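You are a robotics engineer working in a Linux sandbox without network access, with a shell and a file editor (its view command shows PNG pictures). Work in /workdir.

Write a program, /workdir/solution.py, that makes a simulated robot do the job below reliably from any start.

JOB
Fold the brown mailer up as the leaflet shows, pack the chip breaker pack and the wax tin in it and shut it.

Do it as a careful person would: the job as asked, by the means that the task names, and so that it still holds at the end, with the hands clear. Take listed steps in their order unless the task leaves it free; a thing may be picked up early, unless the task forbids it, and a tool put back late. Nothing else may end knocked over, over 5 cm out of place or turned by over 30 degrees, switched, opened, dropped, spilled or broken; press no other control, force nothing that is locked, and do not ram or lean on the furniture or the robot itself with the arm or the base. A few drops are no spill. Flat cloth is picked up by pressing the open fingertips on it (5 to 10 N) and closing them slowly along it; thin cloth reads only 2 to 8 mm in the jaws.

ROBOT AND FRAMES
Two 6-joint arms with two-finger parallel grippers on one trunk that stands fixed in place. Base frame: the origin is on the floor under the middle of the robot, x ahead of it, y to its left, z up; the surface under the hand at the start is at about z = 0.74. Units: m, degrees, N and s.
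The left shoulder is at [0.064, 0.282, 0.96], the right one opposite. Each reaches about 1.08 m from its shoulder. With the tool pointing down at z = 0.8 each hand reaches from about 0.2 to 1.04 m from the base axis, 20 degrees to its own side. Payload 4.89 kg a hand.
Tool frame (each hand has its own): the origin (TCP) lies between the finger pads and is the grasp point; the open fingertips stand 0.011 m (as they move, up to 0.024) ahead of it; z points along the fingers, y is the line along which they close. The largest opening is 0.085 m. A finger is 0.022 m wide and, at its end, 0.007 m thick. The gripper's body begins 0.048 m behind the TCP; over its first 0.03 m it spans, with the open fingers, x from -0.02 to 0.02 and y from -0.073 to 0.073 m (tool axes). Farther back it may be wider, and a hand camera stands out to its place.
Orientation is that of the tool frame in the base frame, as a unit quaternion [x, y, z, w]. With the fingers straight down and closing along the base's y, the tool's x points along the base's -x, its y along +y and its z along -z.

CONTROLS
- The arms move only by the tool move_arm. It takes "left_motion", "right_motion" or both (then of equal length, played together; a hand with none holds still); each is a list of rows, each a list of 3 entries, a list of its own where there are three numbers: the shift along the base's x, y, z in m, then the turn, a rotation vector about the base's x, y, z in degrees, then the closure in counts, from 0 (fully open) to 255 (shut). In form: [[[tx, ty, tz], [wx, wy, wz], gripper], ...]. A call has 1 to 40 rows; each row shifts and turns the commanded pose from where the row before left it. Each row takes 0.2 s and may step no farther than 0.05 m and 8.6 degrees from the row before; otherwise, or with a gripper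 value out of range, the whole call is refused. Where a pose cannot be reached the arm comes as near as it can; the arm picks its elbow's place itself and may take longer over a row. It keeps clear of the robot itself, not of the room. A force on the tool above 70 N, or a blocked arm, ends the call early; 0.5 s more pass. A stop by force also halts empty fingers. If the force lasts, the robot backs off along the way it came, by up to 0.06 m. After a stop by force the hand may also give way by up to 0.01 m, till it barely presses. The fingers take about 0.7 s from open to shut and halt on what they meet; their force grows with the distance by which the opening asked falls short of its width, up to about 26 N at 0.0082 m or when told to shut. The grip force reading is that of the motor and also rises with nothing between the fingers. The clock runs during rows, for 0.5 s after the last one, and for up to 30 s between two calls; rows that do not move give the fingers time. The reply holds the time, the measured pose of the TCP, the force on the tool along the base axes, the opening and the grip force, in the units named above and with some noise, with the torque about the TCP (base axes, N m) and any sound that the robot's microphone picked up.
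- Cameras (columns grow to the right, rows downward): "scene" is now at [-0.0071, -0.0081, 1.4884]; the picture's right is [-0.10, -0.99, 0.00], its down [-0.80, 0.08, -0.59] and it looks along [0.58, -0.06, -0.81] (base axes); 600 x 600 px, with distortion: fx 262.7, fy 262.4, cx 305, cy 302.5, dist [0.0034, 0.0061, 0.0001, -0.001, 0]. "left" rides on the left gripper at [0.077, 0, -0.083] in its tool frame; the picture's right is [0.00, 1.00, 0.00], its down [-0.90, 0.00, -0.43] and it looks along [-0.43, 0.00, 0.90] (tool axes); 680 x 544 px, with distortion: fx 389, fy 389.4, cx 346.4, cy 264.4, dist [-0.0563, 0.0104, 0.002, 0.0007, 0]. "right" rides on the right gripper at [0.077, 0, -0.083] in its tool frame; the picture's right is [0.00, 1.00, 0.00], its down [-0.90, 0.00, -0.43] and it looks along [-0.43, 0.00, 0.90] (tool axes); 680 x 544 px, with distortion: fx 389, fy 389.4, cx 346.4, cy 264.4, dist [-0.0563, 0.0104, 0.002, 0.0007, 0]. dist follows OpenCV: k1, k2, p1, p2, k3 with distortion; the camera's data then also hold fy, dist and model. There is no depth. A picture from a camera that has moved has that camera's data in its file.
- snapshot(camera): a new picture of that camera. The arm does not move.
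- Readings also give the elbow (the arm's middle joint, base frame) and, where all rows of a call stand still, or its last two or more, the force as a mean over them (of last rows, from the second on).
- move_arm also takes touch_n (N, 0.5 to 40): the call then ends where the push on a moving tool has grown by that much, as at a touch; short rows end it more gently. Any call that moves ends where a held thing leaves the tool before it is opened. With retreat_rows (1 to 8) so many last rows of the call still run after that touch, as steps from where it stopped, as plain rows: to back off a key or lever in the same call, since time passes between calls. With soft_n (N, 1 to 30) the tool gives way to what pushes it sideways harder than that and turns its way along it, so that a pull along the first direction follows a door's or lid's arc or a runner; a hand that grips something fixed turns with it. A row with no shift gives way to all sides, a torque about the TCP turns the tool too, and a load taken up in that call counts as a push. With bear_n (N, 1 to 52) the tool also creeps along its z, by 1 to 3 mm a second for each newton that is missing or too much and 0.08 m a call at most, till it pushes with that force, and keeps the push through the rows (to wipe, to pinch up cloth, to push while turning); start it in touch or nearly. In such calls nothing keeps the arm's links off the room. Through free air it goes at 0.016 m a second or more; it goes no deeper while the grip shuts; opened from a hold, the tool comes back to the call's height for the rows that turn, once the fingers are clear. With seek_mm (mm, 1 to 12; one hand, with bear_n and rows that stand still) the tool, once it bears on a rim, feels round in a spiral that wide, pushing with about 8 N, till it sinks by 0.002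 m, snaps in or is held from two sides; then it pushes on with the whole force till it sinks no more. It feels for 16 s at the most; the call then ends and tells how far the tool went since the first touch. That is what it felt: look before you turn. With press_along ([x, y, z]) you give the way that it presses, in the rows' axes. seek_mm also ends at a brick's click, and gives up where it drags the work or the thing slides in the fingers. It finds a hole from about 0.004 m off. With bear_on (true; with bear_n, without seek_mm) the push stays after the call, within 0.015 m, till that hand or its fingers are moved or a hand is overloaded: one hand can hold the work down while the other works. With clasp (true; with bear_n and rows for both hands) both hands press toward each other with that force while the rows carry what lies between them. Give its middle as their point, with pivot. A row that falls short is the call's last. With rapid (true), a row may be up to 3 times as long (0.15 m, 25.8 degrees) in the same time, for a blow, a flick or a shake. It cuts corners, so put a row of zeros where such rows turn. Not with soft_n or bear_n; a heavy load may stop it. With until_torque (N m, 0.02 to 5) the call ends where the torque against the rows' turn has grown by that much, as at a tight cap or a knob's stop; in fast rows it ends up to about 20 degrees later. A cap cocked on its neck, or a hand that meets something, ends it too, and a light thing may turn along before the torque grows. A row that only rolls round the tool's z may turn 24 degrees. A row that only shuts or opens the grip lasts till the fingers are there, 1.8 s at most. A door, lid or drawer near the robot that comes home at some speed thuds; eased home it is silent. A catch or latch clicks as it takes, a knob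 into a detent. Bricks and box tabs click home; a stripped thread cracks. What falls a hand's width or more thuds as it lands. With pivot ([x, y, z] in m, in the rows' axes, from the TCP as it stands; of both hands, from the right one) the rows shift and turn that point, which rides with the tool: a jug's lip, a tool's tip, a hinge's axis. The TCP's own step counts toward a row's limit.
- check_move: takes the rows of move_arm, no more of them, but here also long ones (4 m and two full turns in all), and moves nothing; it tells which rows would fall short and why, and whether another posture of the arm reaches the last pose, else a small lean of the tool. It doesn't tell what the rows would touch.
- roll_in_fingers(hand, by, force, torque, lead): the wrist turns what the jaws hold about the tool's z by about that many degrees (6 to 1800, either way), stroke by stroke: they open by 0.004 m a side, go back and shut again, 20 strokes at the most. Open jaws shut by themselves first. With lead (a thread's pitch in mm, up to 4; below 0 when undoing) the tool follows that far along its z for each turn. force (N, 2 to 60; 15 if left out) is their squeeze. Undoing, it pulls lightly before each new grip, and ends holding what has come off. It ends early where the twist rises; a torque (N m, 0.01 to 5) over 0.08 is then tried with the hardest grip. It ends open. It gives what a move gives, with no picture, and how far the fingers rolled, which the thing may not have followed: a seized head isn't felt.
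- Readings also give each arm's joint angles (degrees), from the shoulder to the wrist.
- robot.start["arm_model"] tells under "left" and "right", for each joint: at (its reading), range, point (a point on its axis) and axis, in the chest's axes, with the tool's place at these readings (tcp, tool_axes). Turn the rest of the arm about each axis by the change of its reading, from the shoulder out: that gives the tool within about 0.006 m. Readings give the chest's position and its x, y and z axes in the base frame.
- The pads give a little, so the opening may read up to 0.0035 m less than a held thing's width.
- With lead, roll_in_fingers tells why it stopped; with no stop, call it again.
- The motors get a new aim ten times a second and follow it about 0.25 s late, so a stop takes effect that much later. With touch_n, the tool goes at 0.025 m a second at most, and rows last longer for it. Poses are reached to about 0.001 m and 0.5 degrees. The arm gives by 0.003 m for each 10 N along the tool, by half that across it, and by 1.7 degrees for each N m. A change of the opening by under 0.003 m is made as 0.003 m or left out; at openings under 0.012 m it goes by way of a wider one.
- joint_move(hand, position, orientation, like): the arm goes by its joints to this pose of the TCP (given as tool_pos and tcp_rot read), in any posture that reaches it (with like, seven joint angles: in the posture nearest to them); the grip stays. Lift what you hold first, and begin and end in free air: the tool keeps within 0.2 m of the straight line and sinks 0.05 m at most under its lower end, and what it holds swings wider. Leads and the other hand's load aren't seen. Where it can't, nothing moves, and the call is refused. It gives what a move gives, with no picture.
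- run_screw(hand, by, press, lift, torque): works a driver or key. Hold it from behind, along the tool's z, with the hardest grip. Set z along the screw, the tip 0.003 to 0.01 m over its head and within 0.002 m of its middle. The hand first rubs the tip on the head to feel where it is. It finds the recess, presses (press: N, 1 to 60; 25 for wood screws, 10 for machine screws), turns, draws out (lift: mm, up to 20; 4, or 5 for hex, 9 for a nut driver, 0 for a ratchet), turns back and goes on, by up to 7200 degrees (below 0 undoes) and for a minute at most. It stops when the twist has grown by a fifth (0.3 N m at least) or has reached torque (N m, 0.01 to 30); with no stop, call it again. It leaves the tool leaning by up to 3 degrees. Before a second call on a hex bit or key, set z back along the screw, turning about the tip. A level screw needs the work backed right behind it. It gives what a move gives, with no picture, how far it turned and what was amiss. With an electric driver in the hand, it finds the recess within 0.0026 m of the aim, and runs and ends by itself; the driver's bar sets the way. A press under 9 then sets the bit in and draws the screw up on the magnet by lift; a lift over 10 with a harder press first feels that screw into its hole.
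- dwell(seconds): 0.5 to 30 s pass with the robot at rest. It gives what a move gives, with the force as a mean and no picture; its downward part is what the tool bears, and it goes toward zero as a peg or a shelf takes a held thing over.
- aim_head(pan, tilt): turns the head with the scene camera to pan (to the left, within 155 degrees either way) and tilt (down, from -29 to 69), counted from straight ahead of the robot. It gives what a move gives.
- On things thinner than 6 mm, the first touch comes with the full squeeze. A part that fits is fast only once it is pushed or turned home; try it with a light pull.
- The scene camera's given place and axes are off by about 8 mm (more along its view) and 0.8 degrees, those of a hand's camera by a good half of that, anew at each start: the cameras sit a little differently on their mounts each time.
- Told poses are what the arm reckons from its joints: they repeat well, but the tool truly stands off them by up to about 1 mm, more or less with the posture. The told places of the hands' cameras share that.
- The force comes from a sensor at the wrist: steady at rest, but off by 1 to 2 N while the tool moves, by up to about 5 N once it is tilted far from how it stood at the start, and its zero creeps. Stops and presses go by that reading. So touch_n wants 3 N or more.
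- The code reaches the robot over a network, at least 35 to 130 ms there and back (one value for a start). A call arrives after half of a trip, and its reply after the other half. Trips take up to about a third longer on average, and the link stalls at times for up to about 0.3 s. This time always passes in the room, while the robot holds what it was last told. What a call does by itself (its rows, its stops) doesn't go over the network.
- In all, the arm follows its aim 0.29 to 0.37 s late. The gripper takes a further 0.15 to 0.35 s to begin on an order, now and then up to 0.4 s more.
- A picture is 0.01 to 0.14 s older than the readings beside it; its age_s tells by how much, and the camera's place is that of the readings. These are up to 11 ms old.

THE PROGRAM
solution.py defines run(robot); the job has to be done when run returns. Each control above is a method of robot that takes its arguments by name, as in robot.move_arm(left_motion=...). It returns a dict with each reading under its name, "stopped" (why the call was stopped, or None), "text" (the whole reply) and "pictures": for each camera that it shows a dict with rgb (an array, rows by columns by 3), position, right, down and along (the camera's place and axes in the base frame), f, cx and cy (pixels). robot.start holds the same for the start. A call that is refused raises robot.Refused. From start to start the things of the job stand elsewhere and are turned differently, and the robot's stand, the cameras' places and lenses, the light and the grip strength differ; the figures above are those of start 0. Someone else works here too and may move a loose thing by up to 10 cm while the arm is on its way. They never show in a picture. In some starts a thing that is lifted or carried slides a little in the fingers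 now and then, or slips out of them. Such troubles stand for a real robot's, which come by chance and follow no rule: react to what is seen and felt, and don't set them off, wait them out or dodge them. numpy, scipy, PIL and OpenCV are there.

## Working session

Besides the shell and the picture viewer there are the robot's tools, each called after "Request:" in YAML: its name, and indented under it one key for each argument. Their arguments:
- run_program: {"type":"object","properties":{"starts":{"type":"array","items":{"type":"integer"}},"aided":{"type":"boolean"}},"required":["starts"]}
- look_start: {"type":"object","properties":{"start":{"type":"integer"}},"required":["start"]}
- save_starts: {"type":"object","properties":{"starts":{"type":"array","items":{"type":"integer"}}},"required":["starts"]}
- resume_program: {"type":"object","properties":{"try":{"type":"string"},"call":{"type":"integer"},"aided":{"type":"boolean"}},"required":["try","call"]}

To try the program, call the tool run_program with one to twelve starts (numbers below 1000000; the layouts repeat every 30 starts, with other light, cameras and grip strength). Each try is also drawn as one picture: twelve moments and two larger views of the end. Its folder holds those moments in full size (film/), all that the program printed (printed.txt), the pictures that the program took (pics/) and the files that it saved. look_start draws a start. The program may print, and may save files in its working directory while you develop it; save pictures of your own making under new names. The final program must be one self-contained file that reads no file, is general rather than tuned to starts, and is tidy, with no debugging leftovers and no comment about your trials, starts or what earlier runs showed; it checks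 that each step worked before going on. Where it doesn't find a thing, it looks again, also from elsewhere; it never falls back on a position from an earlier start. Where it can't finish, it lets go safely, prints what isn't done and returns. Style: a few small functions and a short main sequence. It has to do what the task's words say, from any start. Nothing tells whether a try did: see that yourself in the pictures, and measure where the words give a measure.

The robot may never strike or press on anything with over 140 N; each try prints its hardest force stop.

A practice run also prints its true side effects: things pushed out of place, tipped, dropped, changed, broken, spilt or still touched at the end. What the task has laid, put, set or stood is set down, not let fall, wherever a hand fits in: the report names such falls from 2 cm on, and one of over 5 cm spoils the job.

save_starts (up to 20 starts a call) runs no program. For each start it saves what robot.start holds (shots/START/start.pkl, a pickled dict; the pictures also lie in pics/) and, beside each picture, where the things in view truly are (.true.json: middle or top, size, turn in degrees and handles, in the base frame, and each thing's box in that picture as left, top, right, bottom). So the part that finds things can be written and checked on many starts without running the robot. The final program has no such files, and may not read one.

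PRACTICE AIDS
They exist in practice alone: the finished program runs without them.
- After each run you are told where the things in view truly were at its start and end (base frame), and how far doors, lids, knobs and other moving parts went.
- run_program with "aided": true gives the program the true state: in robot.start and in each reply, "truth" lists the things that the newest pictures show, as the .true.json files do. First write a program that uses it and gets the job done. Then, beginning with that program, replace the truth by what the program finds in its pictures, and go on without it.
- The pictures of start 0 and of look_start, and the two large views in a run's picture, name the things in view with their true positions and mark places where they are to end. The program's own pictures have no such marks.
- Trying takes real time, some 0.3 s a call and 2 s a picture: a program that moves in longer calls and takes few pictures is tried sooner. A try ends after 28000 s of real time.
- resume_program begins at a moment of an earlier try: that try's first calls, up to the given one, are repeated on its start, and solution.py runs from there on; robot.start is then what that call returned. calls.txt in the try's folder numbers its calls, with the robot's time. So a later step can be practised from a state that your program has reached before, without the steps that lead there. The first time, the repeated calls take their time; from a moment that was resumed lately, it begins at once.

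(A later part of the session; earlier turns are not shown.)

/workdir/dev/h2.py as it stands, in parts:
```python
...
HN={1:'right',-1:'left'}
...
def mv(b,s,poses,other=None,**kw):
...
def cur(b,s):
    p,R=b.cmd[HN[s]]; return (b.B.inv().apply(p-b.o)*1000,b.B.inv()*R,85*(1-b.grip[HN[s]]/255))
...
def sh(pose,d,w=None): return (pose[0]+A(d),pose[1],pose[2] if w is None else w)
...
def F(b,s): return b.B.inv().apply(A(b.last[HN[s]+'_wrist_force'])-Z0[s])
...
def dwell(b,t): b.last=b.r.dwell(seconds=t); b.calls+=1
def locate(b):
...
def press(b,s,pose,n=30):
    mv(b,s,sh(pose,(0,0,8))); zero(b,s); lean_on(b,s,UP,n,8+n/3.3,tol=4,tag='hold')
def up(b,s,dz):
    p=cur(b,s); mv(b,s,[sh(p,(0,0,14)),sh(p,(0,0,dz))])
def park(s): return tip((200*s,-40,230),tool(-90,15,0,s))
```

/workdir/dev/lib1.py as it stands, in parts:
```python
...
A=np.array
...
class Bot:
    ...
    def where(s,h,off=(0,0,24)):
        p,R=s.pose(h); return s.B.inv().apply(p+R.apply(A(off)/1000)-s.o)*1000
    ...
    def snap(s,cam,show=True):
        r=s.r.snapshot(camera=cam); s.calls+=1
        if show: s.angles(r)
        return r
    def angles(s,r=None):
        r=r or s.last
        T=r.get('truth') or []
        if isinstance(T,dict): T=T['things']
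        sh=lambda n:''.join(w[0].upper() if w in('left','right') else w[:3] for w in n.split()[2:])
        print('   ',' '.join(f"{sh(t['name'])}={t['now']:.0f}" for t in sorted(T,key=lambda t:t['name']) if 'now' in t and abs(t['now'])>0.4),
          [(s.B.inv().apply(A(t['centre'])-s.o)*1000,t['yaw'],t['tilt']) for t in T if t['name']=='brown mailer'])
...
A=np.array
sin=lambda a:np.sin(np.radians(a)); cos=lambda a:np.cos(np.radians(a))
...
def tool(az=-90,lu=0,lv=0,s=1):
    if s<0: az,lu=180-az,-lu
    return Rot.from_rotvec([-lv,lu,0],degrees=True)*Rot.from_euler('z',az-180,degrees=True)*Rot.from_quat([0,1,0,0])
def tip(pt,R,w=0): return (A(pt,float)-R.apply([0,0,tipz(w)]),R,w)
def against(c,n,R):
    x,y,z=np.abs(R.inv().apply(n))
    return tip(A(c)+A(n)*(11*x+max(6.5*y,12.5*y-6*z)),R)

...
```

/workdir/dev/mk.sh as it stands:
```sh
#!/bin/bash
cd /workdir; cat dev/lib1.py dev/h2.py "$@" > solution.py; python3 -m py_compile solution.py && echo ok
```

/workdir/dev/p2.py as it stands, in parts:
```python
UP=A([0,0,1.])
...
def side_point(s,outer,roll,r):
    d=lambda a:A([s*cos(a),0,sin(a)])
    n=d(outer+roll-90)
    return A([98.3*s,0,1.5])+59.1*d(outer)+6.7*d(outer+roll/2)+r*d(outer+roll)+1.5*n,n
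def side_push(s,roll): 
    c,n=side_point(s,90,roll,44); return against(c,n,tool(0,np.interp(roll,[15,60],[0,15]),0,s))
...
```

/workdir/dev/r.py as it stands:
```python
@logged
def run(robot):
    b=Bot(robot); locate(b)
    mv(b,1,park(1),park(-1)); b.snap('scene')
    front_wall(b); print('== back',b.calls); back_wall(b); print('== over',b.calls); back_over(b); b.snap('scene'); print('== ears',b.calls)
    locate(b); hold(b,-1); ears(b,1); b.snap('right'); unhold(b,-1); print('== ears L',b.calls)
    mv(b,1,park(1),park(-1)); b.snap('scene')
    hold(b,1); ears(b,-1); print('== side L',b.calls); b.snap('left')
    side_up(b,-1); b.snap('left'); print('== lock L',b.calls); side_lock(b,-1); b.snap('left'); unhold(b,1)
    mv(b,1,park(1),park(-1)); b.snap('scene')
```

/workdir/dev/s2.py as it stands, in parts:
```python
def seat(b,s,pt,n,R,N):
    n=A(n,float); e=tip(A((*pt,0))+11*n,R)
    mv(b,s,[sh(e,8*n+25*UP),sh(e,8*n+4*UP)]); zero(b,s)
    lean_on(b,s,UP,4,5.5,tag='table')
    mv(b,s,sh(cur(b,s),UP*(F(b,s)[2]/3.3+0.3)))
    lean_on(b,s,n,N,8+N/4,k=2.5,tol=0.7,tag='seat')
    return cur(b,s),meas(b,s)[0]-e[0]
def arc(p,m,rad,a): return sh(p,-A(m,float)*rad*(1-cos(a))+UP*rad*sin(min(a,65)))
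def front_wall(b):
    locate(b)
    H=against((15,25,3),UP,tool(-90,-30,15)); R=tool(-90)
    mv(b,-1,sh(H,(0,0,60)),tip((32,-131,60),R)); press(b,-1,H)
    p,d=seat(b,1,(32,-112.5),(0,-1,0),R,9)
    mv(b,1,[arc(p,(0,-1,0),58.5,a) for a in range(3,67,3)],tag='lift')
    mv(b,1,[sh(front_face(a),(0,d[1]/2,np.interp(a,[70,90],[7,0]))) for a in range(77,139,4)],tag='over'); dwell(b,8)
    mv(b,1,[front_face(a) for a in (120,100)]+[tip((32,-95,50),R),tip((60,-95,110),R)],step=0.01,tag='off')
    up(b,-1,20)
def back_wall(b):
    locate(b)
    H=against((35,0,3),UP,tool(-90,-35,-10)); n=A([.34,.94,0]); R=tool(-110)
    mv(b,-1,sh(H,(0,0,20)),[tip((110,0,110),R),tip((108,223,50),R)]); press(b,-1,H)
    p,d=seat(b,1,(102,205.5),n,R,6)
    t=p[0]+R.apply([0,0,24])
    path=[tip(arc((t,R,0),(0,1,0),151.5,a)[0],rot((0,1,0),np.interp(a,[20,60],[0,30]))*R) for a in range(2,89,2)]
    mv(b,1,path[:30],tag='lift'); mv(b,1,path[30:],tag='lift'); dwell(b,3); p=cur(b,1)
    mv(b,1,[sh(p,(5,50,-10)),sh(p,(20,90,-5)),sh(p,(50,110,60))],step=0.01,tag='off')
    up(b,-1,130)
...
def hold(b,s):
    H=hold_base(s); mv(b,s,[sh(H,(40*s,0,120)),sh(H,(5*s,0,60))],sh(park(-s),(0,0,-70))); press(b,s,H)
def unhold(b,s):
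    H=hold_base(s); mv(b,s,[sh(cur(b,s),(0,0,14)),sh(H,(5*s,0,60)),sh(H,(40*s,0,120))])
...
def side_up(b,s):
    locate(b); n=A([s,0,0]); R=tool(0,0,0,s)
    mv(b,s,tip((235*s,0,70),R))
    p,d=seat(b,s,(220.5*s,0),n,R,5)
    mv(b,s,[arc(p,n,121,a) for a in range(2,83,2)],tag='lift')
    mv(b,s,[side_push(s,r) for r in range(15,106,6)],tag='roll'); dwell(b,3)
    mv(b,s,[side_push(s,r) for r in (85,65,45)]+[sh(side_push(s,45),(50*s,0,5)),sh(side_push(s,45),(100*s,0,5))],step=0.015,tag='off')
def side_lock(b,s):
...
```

```bash
cd /workdir; cat $(ls -d runs/* | tail -1)/log.txt
```

```text
frame [401.9 -19.1] -87.8 3
     [(array([-0.1,  0.1,  1. ]), -88.0, 0)]
frame [401.7 -19. ] -88.0 4
   lean hold 2 22.0 [-4.1 -7.7 29.3] [15.3 24.4  5.8]
   lean table 1 5.5 [ 2.  -0.6  4.3] [  31.9 -131.5   -0.1]
   lean seat 2 12.0 [ 1.7 -8.7  1.2] [  31.8 -122.2   -0.2]
#12 lift r at [ 32.1 -85.   53.3] err [0.1 0.5 0.2] F [-0.2 -0.1 -0.3] op 0.0  
     [(array([0.1, 2.3, 1. ]), -88.0, 0)]
#13 over r at [ 31.5 -24.5  41.6] err [-0.5  0.4 -0.1] F [-0.1 -0.1  0.2] op 0.0  
     [(array([0.1, 2.3, 1. ]), -88.0, 0)]
#15 off r at [ 59.9 -95.5 110.5] err [ 0.  -0.5  0.5] F [-0.  -0.1 -0.3] op 0.0  
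     [(array([0.1, 2.3, 1. ]), -88.0, 0)]
== back 16
frame [403.2 -19. ] -87.9 5
   lean hold 3 23.6 [-1.1 -3.1 30.7] [34.8  0.1  5.1]
   lean table 2 6.4 [-0.2  0.2  3.5] [107.8 223.    0. ]
   lean seat 1 9.5 [1.3 8.2 0.6] [105.  216.8   0. ]
#27 lift r at [103.6 138.6 130.8] err [-0.5  0.4  0. ] F [-0.1  0.8 -0.3] op 0.0  
    bacwal=9 lid=-2 Rlidwin=1 [(array([-0. , -0.2,  1. ]), -88.0, 0)]
#28 lift r at [104.5  67.9 136.7] err [ 0.5  0.2 -0.2] F [-0.3  0.7 -0.4] op 0.0  
    bacwal=9 lid=-2 Rlidwin=1 [(array([-0. , -0.2,  1. ]), -88.0, 0)]
#30 off r at [154.  177.8 196.1] err [-0.1  0.1 -0.8] F [ 0.   0.7 -1.1] op 0.0  
    bacwal=9 lid=-2 [(array([-0. , -0.2,  1. ]), -88.0, 0)]
== over 31
frame [404. -19.] -87.8 5
   lean hold 2 17.5 [ 0.9 -2.6 24.7] [-150.2  -15.4    5.3]
#36 90 r at [ 20.5  38.4 202.8] err [ 0.4  0.3 -0.4] F [ 0.5 -0.1 -0.3] op 0.0  
    bacwal=9 lid=-2 Rlidwin=1 [(array([-0., -1.,  2.]), -88.0, 0)]
#37 over r at [  20. -106.  123.] err [ 0.  -0.1 -0.9] F [ 0.3  0.3 -0.3] op 0.0  
    bacwal=9 lid=-2 [(array([-0., -1.,  2.]), -88.0, 0)]
    bacwal=9 lid=-2 [(array([-0., -1.,  2.]), -88.0, 0)]
#39 off r at [200.  -38.8 230.4] err [0.  1.2 0.4] F [0.3 0.5 0.2] op 0.0  
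    bacwal=9 lid=-2 [(array([-0., -1.,  2.]), -88.0, 0)]
    bacwal=9 [(array([0., 0., 9.]), -88.0, 8)]
== ears 41
frame [404.2 -18.8] -87.8 5
   lean hold 2 20.3 [-2.8 -5.1 28.7] [-13.3  -7.2   6.3]
frame [403.4 -19. ] -87.9 5
#47 be r at [63.6 31.9 29.9] err [-0.2 -0.2 -0.5] F [0.2 0.1 0.1] op 0.0  
    bacwal=9 Rlidwin=1 [(array([0. , 0.6, 1. ]), -88.0, 0)]
#49 off r at [133.4  -6.7  86.4] err [ 0.3 -0.1 -0.1] F [-0.2  0.9 -0.3] op 0.0  
    bacwal=9 lid=-2 [(array([0. , 0.6, 1. ]), -88.0, 0)]
#51 fe r at [ 65.1 -30.3  31. ] err [ 0.5 -0.1  0.4] F [0.8 0.6 0.1] op 0.0  
    bacwal=9 lid=-2 [(array([0. , 0.6, 1. ]), -88.0, 0)]
#53 off r at [134.9 -24.8 101.1] err [ 1.  -0.3 -0.2] F [ 0.   0.  -0.3] op 0.0  
    bacwal=9 lid=-2 [(array([0. , 0.6, 1. ]), -88.0, 0)]
    bacwal=9 lid=-2 [(array([0. , 0.6, 1. ]), -88.0, 0)]
== ears L 55
     [(array([ 0.1,  1.6, 10. ]), -88.0, 9)]
   lean hold 2 18.8 [ 1.1 -5.6 30.1] [15.5 -7.9  6.3]
frame [403.8 -19. ] -87.9 5
#63 be l at [-63.8  31.9  31.2] err [ 0.  -0.2  0.8] F [ 0.2 -1.1  0. ] op 0.0  
    bacwal=9 [(array([0. , 0.2, 1. ]), -88.0, 0)]
#65 off l at [-132.3   -6.2   87. ] err [0.8 0.4 0.5] F [-0.2 -1.6 -0.1] op 0.0  
    bacwal=9 [(array([0. , 0.2, 1. ]), -88.0, 0)]
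#67 fe l at [-63.5 -29.3  31.7] err [1.  0.9 1.1] F [ 0.2 -0.8  0.2] op 0.0  
    bacwal=9 [(array([0. , 0.2, 1. ]), -88.0, 0)]
#69 off l at [-133.4  -24.5  102.2] err [ 0.5 -0.2  0.9] F [ 0.1 -1.  -0.2] op 0.0  
    bacwal=9 [(array([0. , 0.2, 1. ]), -88.0, 0)]
== side L 69
    bacwal=9 [(array([0. , 0.2, 1. ]), -88.0, 0)]
frame [404.2 -19. ] -87.9 5
   lean table 3 7.2 [-0.1 -0.3  5. ] [-238.5    1.5    0. ]
   lean seat 1 9.2 [-10.8   0.9   2.7] [-232.4    1.4    0.4]
#79 lift l at [-125.4    0.5  109. ] err [ 0.1 -0.7 -0.5] F [-0.  -0.2  0.1] op 0.0  
    bacwal=9 Loutwal=1 [(array([-0. , -0.2,  1. ]), -88.0, 0)]
#80 roll l at [-48.6  -0.6  60.1] err [ 0.  -0.5  0. ] F [ 0.4 -1.   0.8] op 0.0  
    bacwal=9 Loutwal=1 [(array([-0. , -0.2,  1. ]), -88.0, 0)]
#82 off l at [-169.8   -0.1  109. ] err [ 0.3 -0.1  0.5] F [ 0.5 -0.7  0.3] op 0.0  
    bacwal=9 Loutwal=1 [(array([0. , 0.8, 1. ]), -88.0, 0)]
    bacwal=9 Loutwal=1 [(array([0. , 0.8, 1. ]), -88.0, 0)]
== lock L 83
#85 sweep l at [-103.5   -0.6   85.6] err [-0.1 -0.7  0. ] F [-0.4 -0.7  0.8] op 49.9  
    bacwal=9 Loutwal=1 [(array([0. , 0.8, 1. ]), -88.0, 0)]
#86 roll90 l at [-75.1  -1.1  57.3] err [ 0.8 -1.2 -0.1] F [ 0.5 -0.8  0.7] op 48.8  
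    bacwal=9 Loutwal=1 [(array([0. , 0.8, 1. ]), -88.0, 0)]
#87 roll130 l at [-82.   -0.9  40.3] err [ 0.2 -0.9  0.4] F [0.4 0.2 0.6] op 37.2  
    bacwal=9 Loutwal=1 [(array([0. , 0.8, 1. ]), -88.0, 0)]
#88 roll150 l at [-86.4  -0.6  34.5] err [ 1.  -0.7  0.2] F [0.  0.2 0.4] op 27.1  
    bacwal=9 Loutwal=1 [(array([0. , 0.8, 1. ]), -88.0, 0)]
#89 roll170 l at [-92.1  -0.2  29. ] err [ 0.5 -0.3 -0.2] F [0.5 0.2 0.5] op 16.1  
    bacwal=9 Loutwal=1 [(array([0. , 0.8, 1. ]), -88.0, 0)]
#90 roll180 l at [-94.4  -0.6  28.6] err [ 1.1 -0.7  0.7] F [ 0.1 -0.1  0.4] op 10.8  
    bacwal=9 Loutwal=1 [(array([0. , 0.8, 1. ]), -88.0, 0)]
#91 squeeze l at [-95.3  -0.4  27.8] err [ 0.2 -0.6 -0.1] F [ 0.6 -0.1  0.8] op 0.0  
    bacwal=9 Loutwal=1 [(array([0. , 0.8, 1. ]), -88.0, 0)]
#92 open l at [-94.7  -0.8  87.8] err [ 0.7 -0.8 -0.1] F [ 0.4  0.1 -0.4] op 30.0  
    bacwal=9 Loutwal=1 [(array([0. , 0.8, 1. ]), -88.0, 0)]
    bacwal=9 Loutwal=1 [(array([0. , 0.8, 1. ]), -88.0, 0)]
    Loutwal=1 [(array([ 0. ,  0.8, 10. ]), -88.0, 9)]
```

```bash
cd /workdir; cat > dev/e1.py <<'E'
def trial(b,s,pt,n,R,m,rad,N,ang,row,down=0,spiral=0,bear=0,wait=0):
    n=A(n,float); m=A(m,float)
    out=sys.stdout; sys.stdout=open('/dev/null','w')
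    p,d=seat(b,s,pt,n,R,N); f0=F(b,s)
    if down: mv(b,s,sh(p,-down*UP))
    z0=b.where(HN[s])
    sys.stdout=out
    k=int(round(rad*np.radians(ang)/row))
    path=[sh(arc(p,m,rad,a),-m*spiral*a/ang) for a in np.linspace(0,ang,k+1)[1:]]
    kw=dict(bear_n=bear,press_along=list(b.B.apply(-n))) if bear else {}
    mv(b,s,path,**kw); print(f'N{N} row{row} down{down} sp{spiral} bear{bear}',f0,z0,'=>',F(b,s),b.where(HN[s]),end=''); b.angles()
    if wait: dwell(b,wait); print('     wait',F(b,s),b.where(HN[s]),end=''); b.angles()
    mv(b,s,sh(cur(b,s),15*n),step=0.01)
@logged
def run(robot):
    b=Bot(robot); locate(b)
    mv(b,1,park(1),park(-1)); b.snap('scene'); locate(b)
    hold(b,1); locate(b); R=tool(0,0,0,-1); mv(b,-1,tip((-235,0,70),R))
    for N,row,down,sp,bear,wait in ((5,4.2,0,0,0,0),(9,4.2,0,0,0,0),(5,2,0,0,0,0),(5,1,0,0,0,4),(5,4.2,2,0,0,0),(5,4.2,0,3,0,0),(5,2,0,3,0,0),(5,2,0,0,6,0),(5,4.2,0,0,6,0),(9,2,0,0,0,0)):
        trial(b,-1,(-220.5,0),(-1,0,0),R,(-1,0,0),122,N,12,row,down,sp,bear,wait)
    mv(b,-1,park(-1)); unhold(b,1); mv(b,1,park(1)); b.snap('scene'); locate(b)
    H=against((15,25,3),UP,tool(-90,-30,15)); R=tool(-90)
    mv(b,-1,sh(H,(0,0,60)),tip((32,-131,60),R)); press(b,-1,H)
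    for N,row,down,sp,bear,wait in ((9,3,0,0,0,0),(9,3,0,0,0,4),(9,1,0,0,0,4),(9,5,0,0,0,0),(14,3,0,0,0,4),(14,1,0,0,0,0),(9,2,0,0,12,4)):
        trial(b,1,(32,-112.5),(0,-1,0),R,(0,-1,0),58.5,N,15,row,down,sp,bear,wait)
    mv(b,1,park(1)); up(b,-1,30); b.snap('scene')
E
dev/mk.sh dev/p2.py dev/s2.py dev/e1.py
```

```text
ok
```

Request:
run_program:
  starts: [1]
  aided: true

```text
start 1: the program ran to its end; ended at 217 s after 152 calls; force stops 0; side effects: none; picture: runs/016_start1/film.png
truly, at the start (base frame, m): brown mailer middle [0.402, -0.019, 0.741], turned -88.0 degrees; chip breaker pack middle [0.592, 0.2, 0.748], turned -13.0 degrees; brown mailer inside top [0.406, -0.019, 0.743], turned -88.0 degrees; wax tin middle [0.635, -0.208, 0.748], turned 15.0 degrees; brown mailer left lid wing middle [0.564, 0.096, 0.741], turned to 0.0 degrees (shut 90.0, open 0.0); brown mailer left back ear middle [0.48, 0.103, 0.741], turned to 0.0 degrees (shut 90.0, open 0.0); brown mailer left wall top middle [0.396, 0.142, 0.741], turned to 0.0 degrees (shut 90.0, open 0.0); brown mailer left inner wall middle [0.395, 0.174, 0.741], turned to 0.0 degrees (shut 90.0, open 0.0); brown mailer left outer wall middle [0.397, 0.109, 0.741], turned to -0.0 degrees (shut 90.0, open 0.0); brown mailer lid middle [0.567, -0.013, 0.741], turned to -0.0 degrees (shut 90.0, open 0.0); brown mailer back wall middle [0.486, -0.016, 0.741], turned to -0.0 degrees (shut 90.0, open 0.0); mailer leaflet middle [0.806, -0.058, 0.873], turned -89.0 degrees; brown mailer tuck flap middle [0.645, -0.01, 0.741], turned to -0.0 degrees (shut 90.0, open 0.0); brown mailer right lid wing middle [0.572, -0.121, 0.741], turned to 0.0 degrees (shut 90.0,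 open 0.0); ball of twine middle [0.855, -0.36, 0.775], turned -90.0 degrees; brown mailer left front ear middle [0.315, 0.097, 0.741], turned to -0.0 degrees (shut 90.0, open 0.0)
truly, at the end (base frame, m): brown mailer middle [0.405, -0.02, 0.742], turned -87.0 degrees; chip breaker pack middle [0.592, 0.2, 0.748], turned -13.0 degrees; brown mailer inside top [0.409, -0.02, 0.743], turned -87.0 degrees; wax tin middle [0.635, -0.208, 0.748], turned 15.0 degrees; brown mailer back wall middle [0.489, -0.016, 0.742], turned to 0.0 degrees (shut 90.0, open 0.0); brown mailer front wall middle [0.322, -0.025, 0.742], turned to 0.1 degrees (shut 90.0, open 0.0); brown mailer right back ear middle [0.494, -0.134, 0.742], turned to 0.0 degrees (shut 90.0, open 0.0); brown mailer right outer wall middle [0.413, -0.148, 0.742], turned to 0.1 degrees (shut 90.0, open 0.0); brown mailer left back ear middle [0.481, 0.103, 0.742], turned to 0.0 degrees (shut 90.0, open 0.0); brown mailer left outer wall middle [0.398, 0.107, 0.742], turned to 0.0 degrees (shut 90.0, open 0.0); brown mailer lid middle [0.571, -0.011, 0.742], turned to -0.0 degrees (shut 90.0, open 0.0); brown mailer right front ear middle [0.33, -0.143, 0.742], turned to 0.0 degrees (shut 90.0, open 0.0); brown mailer right wall top middle [0.414, -0.181, 0.742], turned to -0.0 degrees (shut 90.0, open 0.0); brown mailer left front ear middle [0.317, 0.093, 0.742], turned to 0.0 degrees (shut 90.0, open 0.0); brown mailer left wall top middle [0.396, 0.14, 0.742], turned to -0.0 degrees (shut 90.0, open 0.0); brown mailer right lid wing middle [0.577, -0.119, 0.742], turned to -0.0 degrees (shut 90.0, open 0.0)
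truly, parts that move: brown mailer left lid wing turns from 90 (shut) to 0 (open) degrees: 0 at the start, 0 to 0 on the way, 0 at the end; brown mailer left back ear turns from 90 (shut) to 0 (open) degrees: 0 at the start, 0 to 0 on the way, 0 at the end; brown mailer left wall top turns from 90 (shut) to 0 (open) degrees: 0 at the start, 0 to 12.9 on the way, -0 at the end; brown mailer left inner wall turns from 90 (shut) to 0 (open) degrees: 0 at the start, 0 to 13.2 on the way, 0.1 at the end; brown mailer left outer wall turns from 90 (shut) to 0 (open) degrees: -0 at the start, -0 to 7 on the way, 0 at the end; brown mailer lid turns from 90 (shut) to 0 (open) degrees: -0 at the start, -0.1 to -0 on the way, -0 at the end; brown mailer back wall turns from 90 (shut) to 0 (open) degrees: -0 at the start, -0 to 0.2 on the way, 0 at the end; brown mailer tuck flap turns from 90 (shut) to 0 (open) degrees: -0 at the start, -0 to -0 on the way, -0 at the end
```

```bash
cd /workdir; cat $(ls -d runs/* | tail -1)/log.txt
```

```text
frame [401.9 -19.1] -87.8 3
     [(array([-0.1,  0.1,  1. ]), -88.0, 0)]
frame [401.7 -19. ] -88.0 4
   lean hold 2 19.0 [ 1.5 -5.9 29.8] [13.8 -7.7  6.2]
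frame [402. -19.] -87.8 5
N5 row4.2 down0 sp0 bear0 [-9.2  1.3  0.1] [-232.9   -0.9    0.8] => [-4.6  1.9  0. ] [-229.   -1.   26.]    Linnwal=8 Loutwal=4 Lwaltop=8 [(array([0., 0., 1.]), -88.0, 0)]
N9 row4.2 down0 sp0 bear0 [-9.4  0.1  2.5] [-232.7    0.3   -0.1] => [-5.7  1.7  0.7] [-228.5    0.3   25.8]    Linnwal=10 Loutwal=3 Lwaltop=10 [(array([0., 0., 1.]), -88.0, 0)]
N5 row2 down0 sp0 bear0 [-9.6  0.9 -0.6] [-232.6    0.6    0. ] => [-5.5  0.3 -0.2] [-229.1    0.4   25.6]    Linnwal=8 Loutwal=5 Lwaltop=8 [(array([0., 0., 1.]), -88.0, 0)]
N5 row1 down0 sp0 bear0 [-6.2 -1.8 -0.4] [-232.6   -0.5    0.2] => [-4.9  1.5  0.2] [-228.9   -0.4   26.3]    Linnwal=8 Loutwal=5 Lwaltop=8 [(array([0., 1., 1.]), -88.0, 0)]
     wait [-4.6  1.5  0.3] [-228.9   -0.5   26.4]    Linnwal=8 Loutwal=5 Lwaltop=8 [(array([0., 1., 1.]), -88.0, 0)]
N5 row4.2 down2 sp0 bear0 [-5.3 -1.2  0.2] [-232.5    0.3   -0.1] => [-4.1  1.8  0.2] [-229.4    0.2   25.8]    Linnwal=6 Loutwal=6 Lwaltop=6 [(array([0., 1., 1.]), -88.0, 0)]
N5 row4.2 down0 sp3 bear0 [-9.1  0.1 -0.2] [-232.5    0.4    0.4] => [-10.1   0.9   2.6] [-226.7    0.3   26.7]    Linnwal=13 Lwaltop=13 [(array([0., 1., 1.]), -88.0, 0)]
N5 row2 down0 sp3 bear0 [-6.4 -1.1  1.8] [-232.4   -0.1    0.5] => [-6.4  1.8  1. ] [-226.6   -0.2   26.8]    Linnwal=13 Lwaltop=13 [(array([0., 1., 1.]), -88.0, 0)]
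N5 row2 down0 sp0 bear6 [-6.3  1.1 -0.9] [-232.2    0.2    0.1] => [-3.   1.7 -0.9] [-229.1    0.1   25.7]    Linnwal=6 Loutwal=6 Lwaltop=7 [(array([0., 1., 1.]), -88.0, 0)]
N5 row4.2 down0 sp0 bear6 [-9.2  0.8  0.1] [-232.3   -0.3    0.5] => [-2.7  1.3 -0.5] [-229.4   -0.4   26.2]    Linnwal=5 Loutwal=7 Lwaltop=6 [(array([0., 1., 1.]), -88.0, 0)]
N9 row2 down0 sp0 bear0 [-12.9   1.2  -0.7] [-232.4   -0.     0.6] => [-5.9  1.2 -0.1] [-227.4    0.    26.7]    Linnwal=10 Loutwal=2 Lwaltop=11 [(array([0., 1., 1.]), -88.0, 0)]
     [(array([0., 1., 2.]), -88.0, 0)]
frame [403.  -19.2] -87.8 4
   lean hold 2 20.9 [-4.  -7.7 29.2] [14.7 24.8  5.7]
N9 row3 down0 sp0 bear0 [  0.8 -10.6   4.5] [  32.2 -122.7   -0.1] => [ 1.4 -7.6 -2.9] [  32.8 -120.7   13. ]    frowal=12 [(array([0.8, 2. , 2. ]), -88.0, 0)]
N9 row3 down0 sp0 bear0 [ -0.4 -10.    1.8] [  32.9 -121.5   -0.4] => [ 0.3 -8.8 -2.9] [  33.5 -119.3   13.3]    frowal=13 [(array([0.9, 3. , 2. ]), -87.0, 0)]
     wait [ 0.7 -7.9 -2.8] [  33.7 -118.9   13.3]    frowal=13 [(array([0.9, 3. , 2. ]), -87.0, 0)]
N9 row1 down0 sp0 bear0 [ -0.8 -10.8   1.4] [  32.8 -120.4    0.6] => [ 1.6 -8.9 -2.5] [  33.  -118.4   13.6]    frowal=13 [(array([0.9, 3. , 2. ]), -87.0, 0)]
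     wait [ 1.4 -8.2 -2.2] [  32.9 -118.1   13.6]    frowal=13 [(array([0.9, 4. , 2. ]), -87.0, 0)]
N9 row5 down0 sp0 bear0 [ 2.9 -8.5  1.4] [  32.6 -119.8    0.1] => [-1.2 -8.4 -2.5] [  32.6 -118.    14.2]    frowal=13 [(array([0.9, 4. , 2. ]), -87.0, 0)]
N14 row3 down0 sp0 bear0 [  2.6 -14.2   3. ] [  32.7 -119.5    0.4] => [  1.1 -11.5  -2.5] [  32.8 -117.8   13.5]    frowal=13 [(array([0.9, 4. , 2. ]), -87.0, 0)]
     wait [  1.2 -10.9  -2.7] [  32.8 -117.6   13.5]    frowal=13 [(array([0.9, 4. , 2. ]), -87.0, 0)]
N14 row1 down0 sp0 bear0 [ -0.8 -14.6   2.5] [  32.6 -119.1    0.4] => [  1.  -12.5  -1.9] [  32.8 -117.    13.5]    frowal=13 [(array([1., 5., 2.]), -87.0, 0)]
N9 row2 down0 sp0 bear12 [-1.  -8.8  0.9] [  32.3 -118.7    0.3] => [ -2.1 -10.5  -2. ] [  32.6 -117.    14.1]    frowal=14 [(array([1., 5., 2.]), -87.0, 0)]
     wait [ -1.  -10.1  -2.1] [  32.9 -116.6   14.2]    frowal=14 [(array([2. , 4.9, 2. ]), -87.0, 0)]
  SHORT right 4.0806609342619 149
  SHORT right 4.8789485808722235 150
     [(array([0.8, 2. , 2. ]), -87.0, 0)]
```

```bash
cd /workdir
python3 - <<'E'
import re
s=open('dev/s2.py').read()
s=s.replace("def arc(p,m,rad,a): return sh(p,-A(m,float)*rad*(1-cos(a))+UP*rad*sin(min(a,65)))",
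"def arc(p,m,rad,a,sp=0):\n    r=rad-sp*min(a/18,1); return sh(p,A(m,float)*(r*cos(a)-rad)+UP*r*sin(min(a,65)))")
s=s.replace("p,d=seat(b,1,(32,-112.5),(0,-1,0),R,9)","p,d=seat(b,1,(32,-112.5),(0,-1,0),R,14)")
s=s.replace("mv(b,1,[arc(p,(0,-1,0),58.5,a) for a in range(3,67,3)],tag='lift')","mv(b,1,[sh(arc(p,(0,-1,0),58.5,a),(0,np.interp(a,[0,12,30,60],[0,1.5,1,-3]),0)) for a in range(3,67,3)],tag='lift')")
s=s.replace("(0,1,0),151.5,a)[0]","(0,1,0),151.5,a,3)[0]").replace("(102,205.5),n,R,6)","(102,205.5),n,R,7)")
s=s.replace("""    mv(b,s,[arc(p,n,121,a) for a in range(2,83,2)],tag='lift')
    mv(b,s,[side_push(s,r) for r in range(15,106,6)],tag='roll'); dwell(b,3)
""","""    e=side_point(s,0,0,56.4)[0]
    K=A([(0,0),(1,8),(3,18),(10,33),(25,45),(42,50)])
    path=[sh(p,side_point(s,*[np.interp(t,range(len(K)),K[:,j]) for j in (0,1)],56.4)[0]-e) for t in np.arange(0.25,5.1,0.25)]
    mv(b,s,path[:12],tag='lift'); mv(b,s,path[12:],tag='lift')
    mv(b,s,[against(*side_point(s,o,50,np.interp(o,[45,85],[53,44])),tool(0,np.interp(o,[45,90],[0,12]),0,s)) for o in range(50,91,5)],tag='up')
    mv(b,s,[side_push(s,r) for r in range(56,106,6)],tag='roll'); dwell(b,3)
""")
open('dev/s2.py','w').write(s)
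E
dev/mk.sh dev/p2.py dev/s2.py dev/r.py
```

```text
ok
```

Request:
run_program:
  starts: [1]
  aided: true

```text
start 1: the program ran to its end; ended at 248 s after 99 calls; force stops 0; side effects: none; picture: runs/017_start1/film.png
truly, at the start (base frame, m): brown mailer middle [0.402, -0.019, 0.741], turned -88.0 degrees; chip breaker pack middle [0.592, 0.2, 0.748], turned -13.0 degrees; brown mailer inside top [0.406, -0.019, 0.743], turned -88.0 degrees; wax tin middle [0.635, -0.208, 0.748], turned 15.0 degrees; brown mailer left lid wing middle [0.564, 0.096, 0.741], turned to 0.0 degrees (shut 90.0, open 0.0); brown mailer left back ear middle [0.48, 0.103, 0.741], turned to 0.0 degrees (shut 90.0, open 0.0); brown mailer left wall top middle [0.396, 0.142, 0.741], turned to 0.0 degrees (shut 90.0, open 0.0); brown mailer left inner wall middle [0.395, 0.174, 0.741], turned to 0.0 degrees (shut 90.0, open 0.0); brown mailer left outer wall middle [0.397, 0.109, 0.741], turned to -0.0 degrees (shut 90.0, open 0.0); brown mailer lid middle [0.567, -0.013, 0.741], turned to -0.0 degrees (shut 90.0, open 0.0); brown mailer back wall middle [0.486, -0.016, 0.741], turned to -0.0 degrees (shut 90.0, open 0.0); mailer leaflet middle [0.806, -0.058, 0.873], turned -89.0 degrees; brown mailer tuck flap middle [0.645, -0.01, 0.741], turned to -0.0 degrees (shut 90.0, open 0.0); brown mailer right lid wing middle [0.572, -0.121, 0.741], turned to 0.0 degrees (shut 90.0, open 0.0); ball of twine middle [0.855, -0.36, 0.775], turned -90.0 degrees; brown mailer left front ear middle [0.315, 0.097, 0.741], turned to -0.0 degrees (shut 90.0, open 0.0)
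truly, at the end (base frame, m): brown mailer middle [0.406, -0.02, 0.741], turned -88.0 degrees; chip breaker pack middle [0.592, 0.2, 0.748], turned -13.0 degrees; brown mailer inside top [0.41, -0.02, 0.743], turned -88.0 degrees; wax tin middle [0.635, -0.208, 0.748], turned 15.0 degrees; brown mailer left inner wall middle [0.398, 0.173, 0.743], turned to -1.5 degrees (shut 90.0, open 0.0); brown mailer right inner wall middle [0.414, -0.213, 0.742], turned to -0.0 degrees (shut 90.0, open 0.0); brown mailer right wall top middle [0.413, -0.18, 0.742], turned to -0.0 degrees (shut 90.0, open 0.0); brown mailer left wall top middle [0.399, 0.141, 0.742], turned to 4.0 degrees (shut 90.0, open 0.0); brown mailer right front ear middle [0.331, -0.142, 0.751], turned to -0.0 degrees (shut 90.0, open 0.0); brown mailer left front ear middle [0.321, 0.095, 0.751], turned to 0.1 degrees (shut 90.0, open 0.0); brown mailer right outer wall middle [0.412, -0.148, 0.742], turned to 0.1 degrees (shut 90.0, open 0.0); brown mailer left outer wall middle [0.401, 0.108, 0.742], turned to 0.0 degrees (shut 90.0, open 0.0); brown mailer right back ear middle [0.493, -0.135, 0.742], turned to 0.1 degrees (shut 90.0, open 0.0); brown mailer left back ear middle [0.483, 0.102, 0.742], turned to 0.0 degrees (shut 90.0, open 0.0); brown mailer front wall middle [0.325, -0.023, 0.752], turned to 20.6 degrees (shut 90.0, open 0.0); walnut brace middle [0.348, 0.407, 0.75], turned 2.0 degrees
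truly, parts that move: brown mailer left lid wing turns from 90 (shut) to 0 (open) degrees: 0 at the start, 0 to 0 on the way, -0 at the end; brown mailer left back ear turns from 90 (shut) to 0 (open) degrees: 0 at the start, 0 to 0 on the way, 0 at the end; brown mailer left wall top turns from 90 (shut) to 0 (open) degrees: 0 at the start, 0 to 22.2 on the way, 4 at the end; brown mailer left inner wall turns from 90 (shut) to 0 (open) degrees: 0 at the start, -1.6 to 14.9 on the way, -1.5 at the end; brown mailer left outer wall turns from 90 (shut) to 0 (open) degrees: -0 at the start, -0.1 to 7.9 on the way, 0 at the end; brown mailer lid turns from 90 (shut) to 0 (open) degrees: -0 at the start, -0.1 to 5.2 on the way, 5.2 at the end; brown mailer back wall turns from 90 (shut) to 0 (open) degrees: -0 at the start, -0 to 0.1 on the way, 0 at the end; brown mailer tuck flap turns from 90 (shut) to 0 (open) degrees: -0 at the start, -0 to -0 on the way, -0 at the end
```

```bash
cd /workdir; cat $(ls -d runs/* | tail -1)/log.txt
```

```text
frame [401.9 -19.1] -87.8 3
     [(array([-0.1,  0.1,  1. ]), -88.0, 0)]
frame [401.7 -19. ] -88.0 4
   lean hold 2 21.8 [-4.1 -7.8 29.1] [15.1 24.2  5.7]
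   lean table 1 5.5 [ 0.8 -0.3  5. ] [  31.8 -131.1   -0.3]
   lean seat 4 16.6 [  0.  -13.4   2. ] [  32.1 -119.9    0.1]
#14 lift r at [ 32.3 -83.1  53.1] err [-0.1  0.6  0.2] F [ 0.3 -0.4  0.3] op 0.0  
    frowal=21 [(array([1.2, 5.2, 1. ]), -88.0, 0)]
#15 over r at [ 31.3 -23.3  42.4] err [-0.5  0.5  0.7] F [-0.4 -0.8  0. ] op 0.0  
    frowal=21 [(array([1.2, 5.2, 1. ]), -88.0, 0)]
#17 off r at [ 59.9 -95.  110.2] err [ 0.  -0.1  0.2] F [ 0.2 -0.  -0.3] op 0.0  
    frowal=21 [(array([1.1, 4.2, 1. ]), -88.0, 0)]
== back 18
frame [405.  -19.4] -87.7 5
   lean hold 2 21.8 [-2.4 -2.1 27.2] [34.4 -0.3  5.3]
   lean table 3 7.1 [0.3 0.5 4.2] [107.9 222.8  -0.4]
   lean seat 1 9.8 [1.3 8.8 0.7] [105.8 216.6  -0.1]
#29 lift r at [103.7 136.7 128.3] err [-1.2  0.1  0.2] F [-0.4  0.9 -0.6] op 0.0  
    frowal=21 lid=5 [(array([ 0.6, -0. ,  1. ]), -88.0, 0)]
#30 lift r at [104.4  67.5 133.7] err [-0.5  0.  -0.4] F [ 0.4  0.8 -0.5] op 0.0  
    frowal=21 lid=5 [(array([ 0.6, -0. ,  1. ]), -88.0, 0)]
#32 off r at [153.5 177.9 194.1] err [-1.4  0.4  0. ] F [-0.4  0.7 -0.7] op 0.0  
    frowal=21 lid=5 [(array([ 0.6, -0. ,  1. ]), -88.0, 0)]
== over 33
frame [405.  -19.6] -87.7 5
   lean hold 2 17.9 [-0.6 -2.5 24.3] [-150.   -15.     5.3]
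#38 90 r at [ 19.   39.1 203.2] err [-1.  1.  0.] F [ 0.2  0.7 -0.3] op 0.0  
    frowal=21 lid=5 [(array([ 0.4, -0. ,  2. ]), -88.0, 0)]
#39 over r at [  19.4 -104.5  123.7] err [-0.6  1.2 -0.2] F [0.4 0.3 0. ] op 0.0  
    frowal=21 lid=5 [(array([ 0.4, -0. ,  2. ]), -88.0, 0)]
    frowal=21 lid=5 [(array([ 0.4, -0. ,  2. ]), -88.0, 0)]
#41 off r at [198.2 -39.3 229.7] err [-1.8  0.6 -0.3] F [-0.3  0.2 -0.2] op 0.0  
    frowal=21 lid=5 [(array([ 0.4, -0. ,  2. ]), -88.0, 0)]
    frowal=21 [(array([ 0.4, -0. ,  2. ]), -88.0, 0)]
== ears 43
frame [405.  -19.6] -87.7 5
   lean hold 2 20.1 [-2.5 -5.8 28.8] [-13.5  -7.7   6.3]
frame [405.  -19.6] -87.7 5
#49 be r at [62.1 32.4 31. ] err [-1.6  0.1  0.5] F [ 0.1 -0.   0.3] op 0.0  
    frowal=21 [(array([ 0.4, -0. ,  1. ]), -88.0, 0)]
#51 off r at [131.3  -6.6  86.5] err [-1.8  0.  -0. ] F [-0.3  0.6 -0.5] op 0.0  
    frowal=21 [(array([ 0.4, -0. ,  1. ]), -88.0, 0)]
#53 fe r at [ 63.6 -29.8  30.8] err [-0.9  0.3  0.2] F [ 0.7  0.3 -0.1] op 0.0  
    frowal=21 [(array([ 0.4, -0. ,  1. ]), -88.0, 0)]
#55 off r at [132.7 -23.4 101.9] err [-1.2  1.   0.6] F [ 0.5  0.1 -0.5] op 0.0  
    frowal=21 [(array([ 0.4, -0. ,  1. ]), -88.0, 0)]
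    frowal=21 [(array([ 0.4, -0. ,  1. ]), -88.0, 0)]
== ears L 57
    frowal=21 [(array([ 0.4, -0. ,  1. ]), -88.0, 0)]
   lean hold 2 19.1 [ 1.7 -5.9 30. ] [13.4 -6.5  6.3]
frame [405.  -19.8] -87.8 5
#65 be l at [-63.8  31.5  32.6] err [-0.1 -0.8  2.1] F [-0.1 -1.1 -0.4] op 0.0  
    frowal=21 [(array([ 0.2, -0. ,  1. ]), -88.0, 0)]
#67 off l at [-132.5   -6.7   88.3] err [ 0.6 -0.3  1.8] F [ 0.  -1.5  0.1] op 0.0  
    frowal=21 [(array([0.2, 1. , 1. ]), -88.0, 0)]
#69 fe l at [-63.8 -30.5  32.3] err [ 0.6 -0.3  1.7] F [ 0.2 -1.   0.4] op 0.0  
    frowal=21 [(array([0.2, 1. , 1. ]), -88.0, 0)]
#71 off l at [-132.7  -24.   102.5] err [1.2 0.4 1.2] F [ 0.3 -0.9 -0.2] op 0.0  
    frowal=21 [(array([0.2, 1. , 1. ]), -88.0, 0)]
== side L 71
    frowal=21 [(array([0.2, 1. , 1. ]), -88.0, 0)]
frame [406.  -19.6] -87.7 5
   lean table 3 7.6 [-0.4  0.6  5.3] [-239.   -1.    0.]
   lean seat 1 9.2 [-9.5 -0.6  0.3] [-232.6   -1.     0.3]
#80 lift l at [-214.9   -1.1   52.6] err [-0.9 -0.7  0.8] F [-2.9 -0.2  1.1] op 0.0  
    frowal=21 Linnwal=15 Loutwal=8 Lwaltop=22 [(array([ 0.4, -0. ,  1. ]), -88.0, 0)]
#81 lift l at [-153.4   -1.1  103.8] err [ 0.2 -0.7  0.5] F [-0.2 -0.1  0.6] op 0.0  
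    frowal=21 Linnwal=-2 Lwaltop=4 [(array([ 0.4, -0. ,  1. ]), -88.0, 0)]
#82 up l at [-66.   -0.8 100.6] err [ 0.  -0.8  0.5] F [-0.3 -0.8  0. ] op 0.0  
    frowal=21 Linnwal=-2 Lwaltop=4 [(array([ 0.4, -0. ,  1. ]), -88.0, 0)]
#83 roll l at [-48.8  -0.6  61.3] err [-0.2 -0.7  0.6] F [ 0.3 -0.8  0.5] op 0.0  
    frowal=21 Linnwal=-2 Lwaltop=4 [(array([ 0.4, -0. ,  1. ]), -88.0, 0)]
#85 off l at [-170.5   -0.6  109.3] err [-0.5 -0.6  0.8] F [ 0.2 -1.3 -0.1] op 0.0  
    frowal=21 Linnwal=-2 Lwaltop=4 [(array([ 0.4, -0. ,  1. ]), -88.0, 0)]
    frowal=21 Linnwal=-2 Lwaltop=4 [(array([ 0.4, -0. ,  1. ]), -88.0, 0)]
== lock L 86
#88 sweep l at [-103.3    0.2   86.1] err [0.1 0.2 0.5] F [-0.6 -1.3  0.5] op 49.9  
    frowal=21 Linnwal=-2 Lwaltop=4 [(array([ 0.4, -0. ,  1. ]), -88.0, 0)]
#89 roll90 l at [-75.   -0.7  57.9] err [ 1.  -0.7  0.5] F [ 0.2 -0.9  0.9] op 48.8  
    frowal=21 Linnwal=-2 Lwaltop=4 [(array([-0.6,  0. ,  1. ]), -88.0, 0)]
#90 roll130 l at [-81.7   0.2  41.1] err [0.6 0.2 1.2] F [-0.2 -0.5  0.7] op 37.2  
    frowal=21 Linnwal=-2 Lwaltop=4 [(array([-0.6,  0. ,  1. ]), -88.0, 0)]
#91 roll150 l at [-87.2   0.1  34.8] err [ 0.3 -0.1  0.5] F [ 0.3 -0.1  0.5] op 27.1  
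    frowal=21 Linnwal=-2 Lwaltop=4 [(array([-0.6,  0. ,  1. ]), -88.0, 0)]
#92 roll170 l at [-92.1  -0.3  29.4] err [ 0.6 -0.5  0.2] F [0.2 0.1 0.4] op 16.1  
    frowal=21 Linnwal=-2 Lwaltop=4 [(array([-0.6,  0. ,  1. ]), -88.0, 0)]
#93 roll180 l at [-95.1  -0.7  28.3] err [ 0.4 -0.6  0.4] F [ 0.3 -0.  -0.1] op 10.8  
    frowal=21 Linnwal=-2 Lwaltop=4 [(array([-0.6,  0. ,  1. ]), -88.0, 0)]
#94 squeeze l at [-95.1  -0.4  28.6] err [ 0.5 -0.3  0.7] F [ 0.   0.1 -0.1] op 0.0  
    frowal=21 Linnwal=-2 Lwaltop=4 [(array([-0.6,  0. ,  1. ]), -88.0, 0)]
#95 open l at [-95.1  -0.4  88.4] err [ 0.4 -0.4  0.5] F [ 0.1 -0.3 -0.4] op 30.0  
    frowal=21 Linnwal=-2 Lwaltop=4 [(array([-0.6,  0. ,  1. ]), -88.0, 0)]
    frowal=21 Linnwal=-2 Lwaltop=4 [(array([-0.6,  0. ,  1. ]), -88.0, 0)]
    frowal=21 Linnwal=-2 Lwaltop=4 [(array([ 0.4, -0. ,  1. ]), -88.0, 0)]
```

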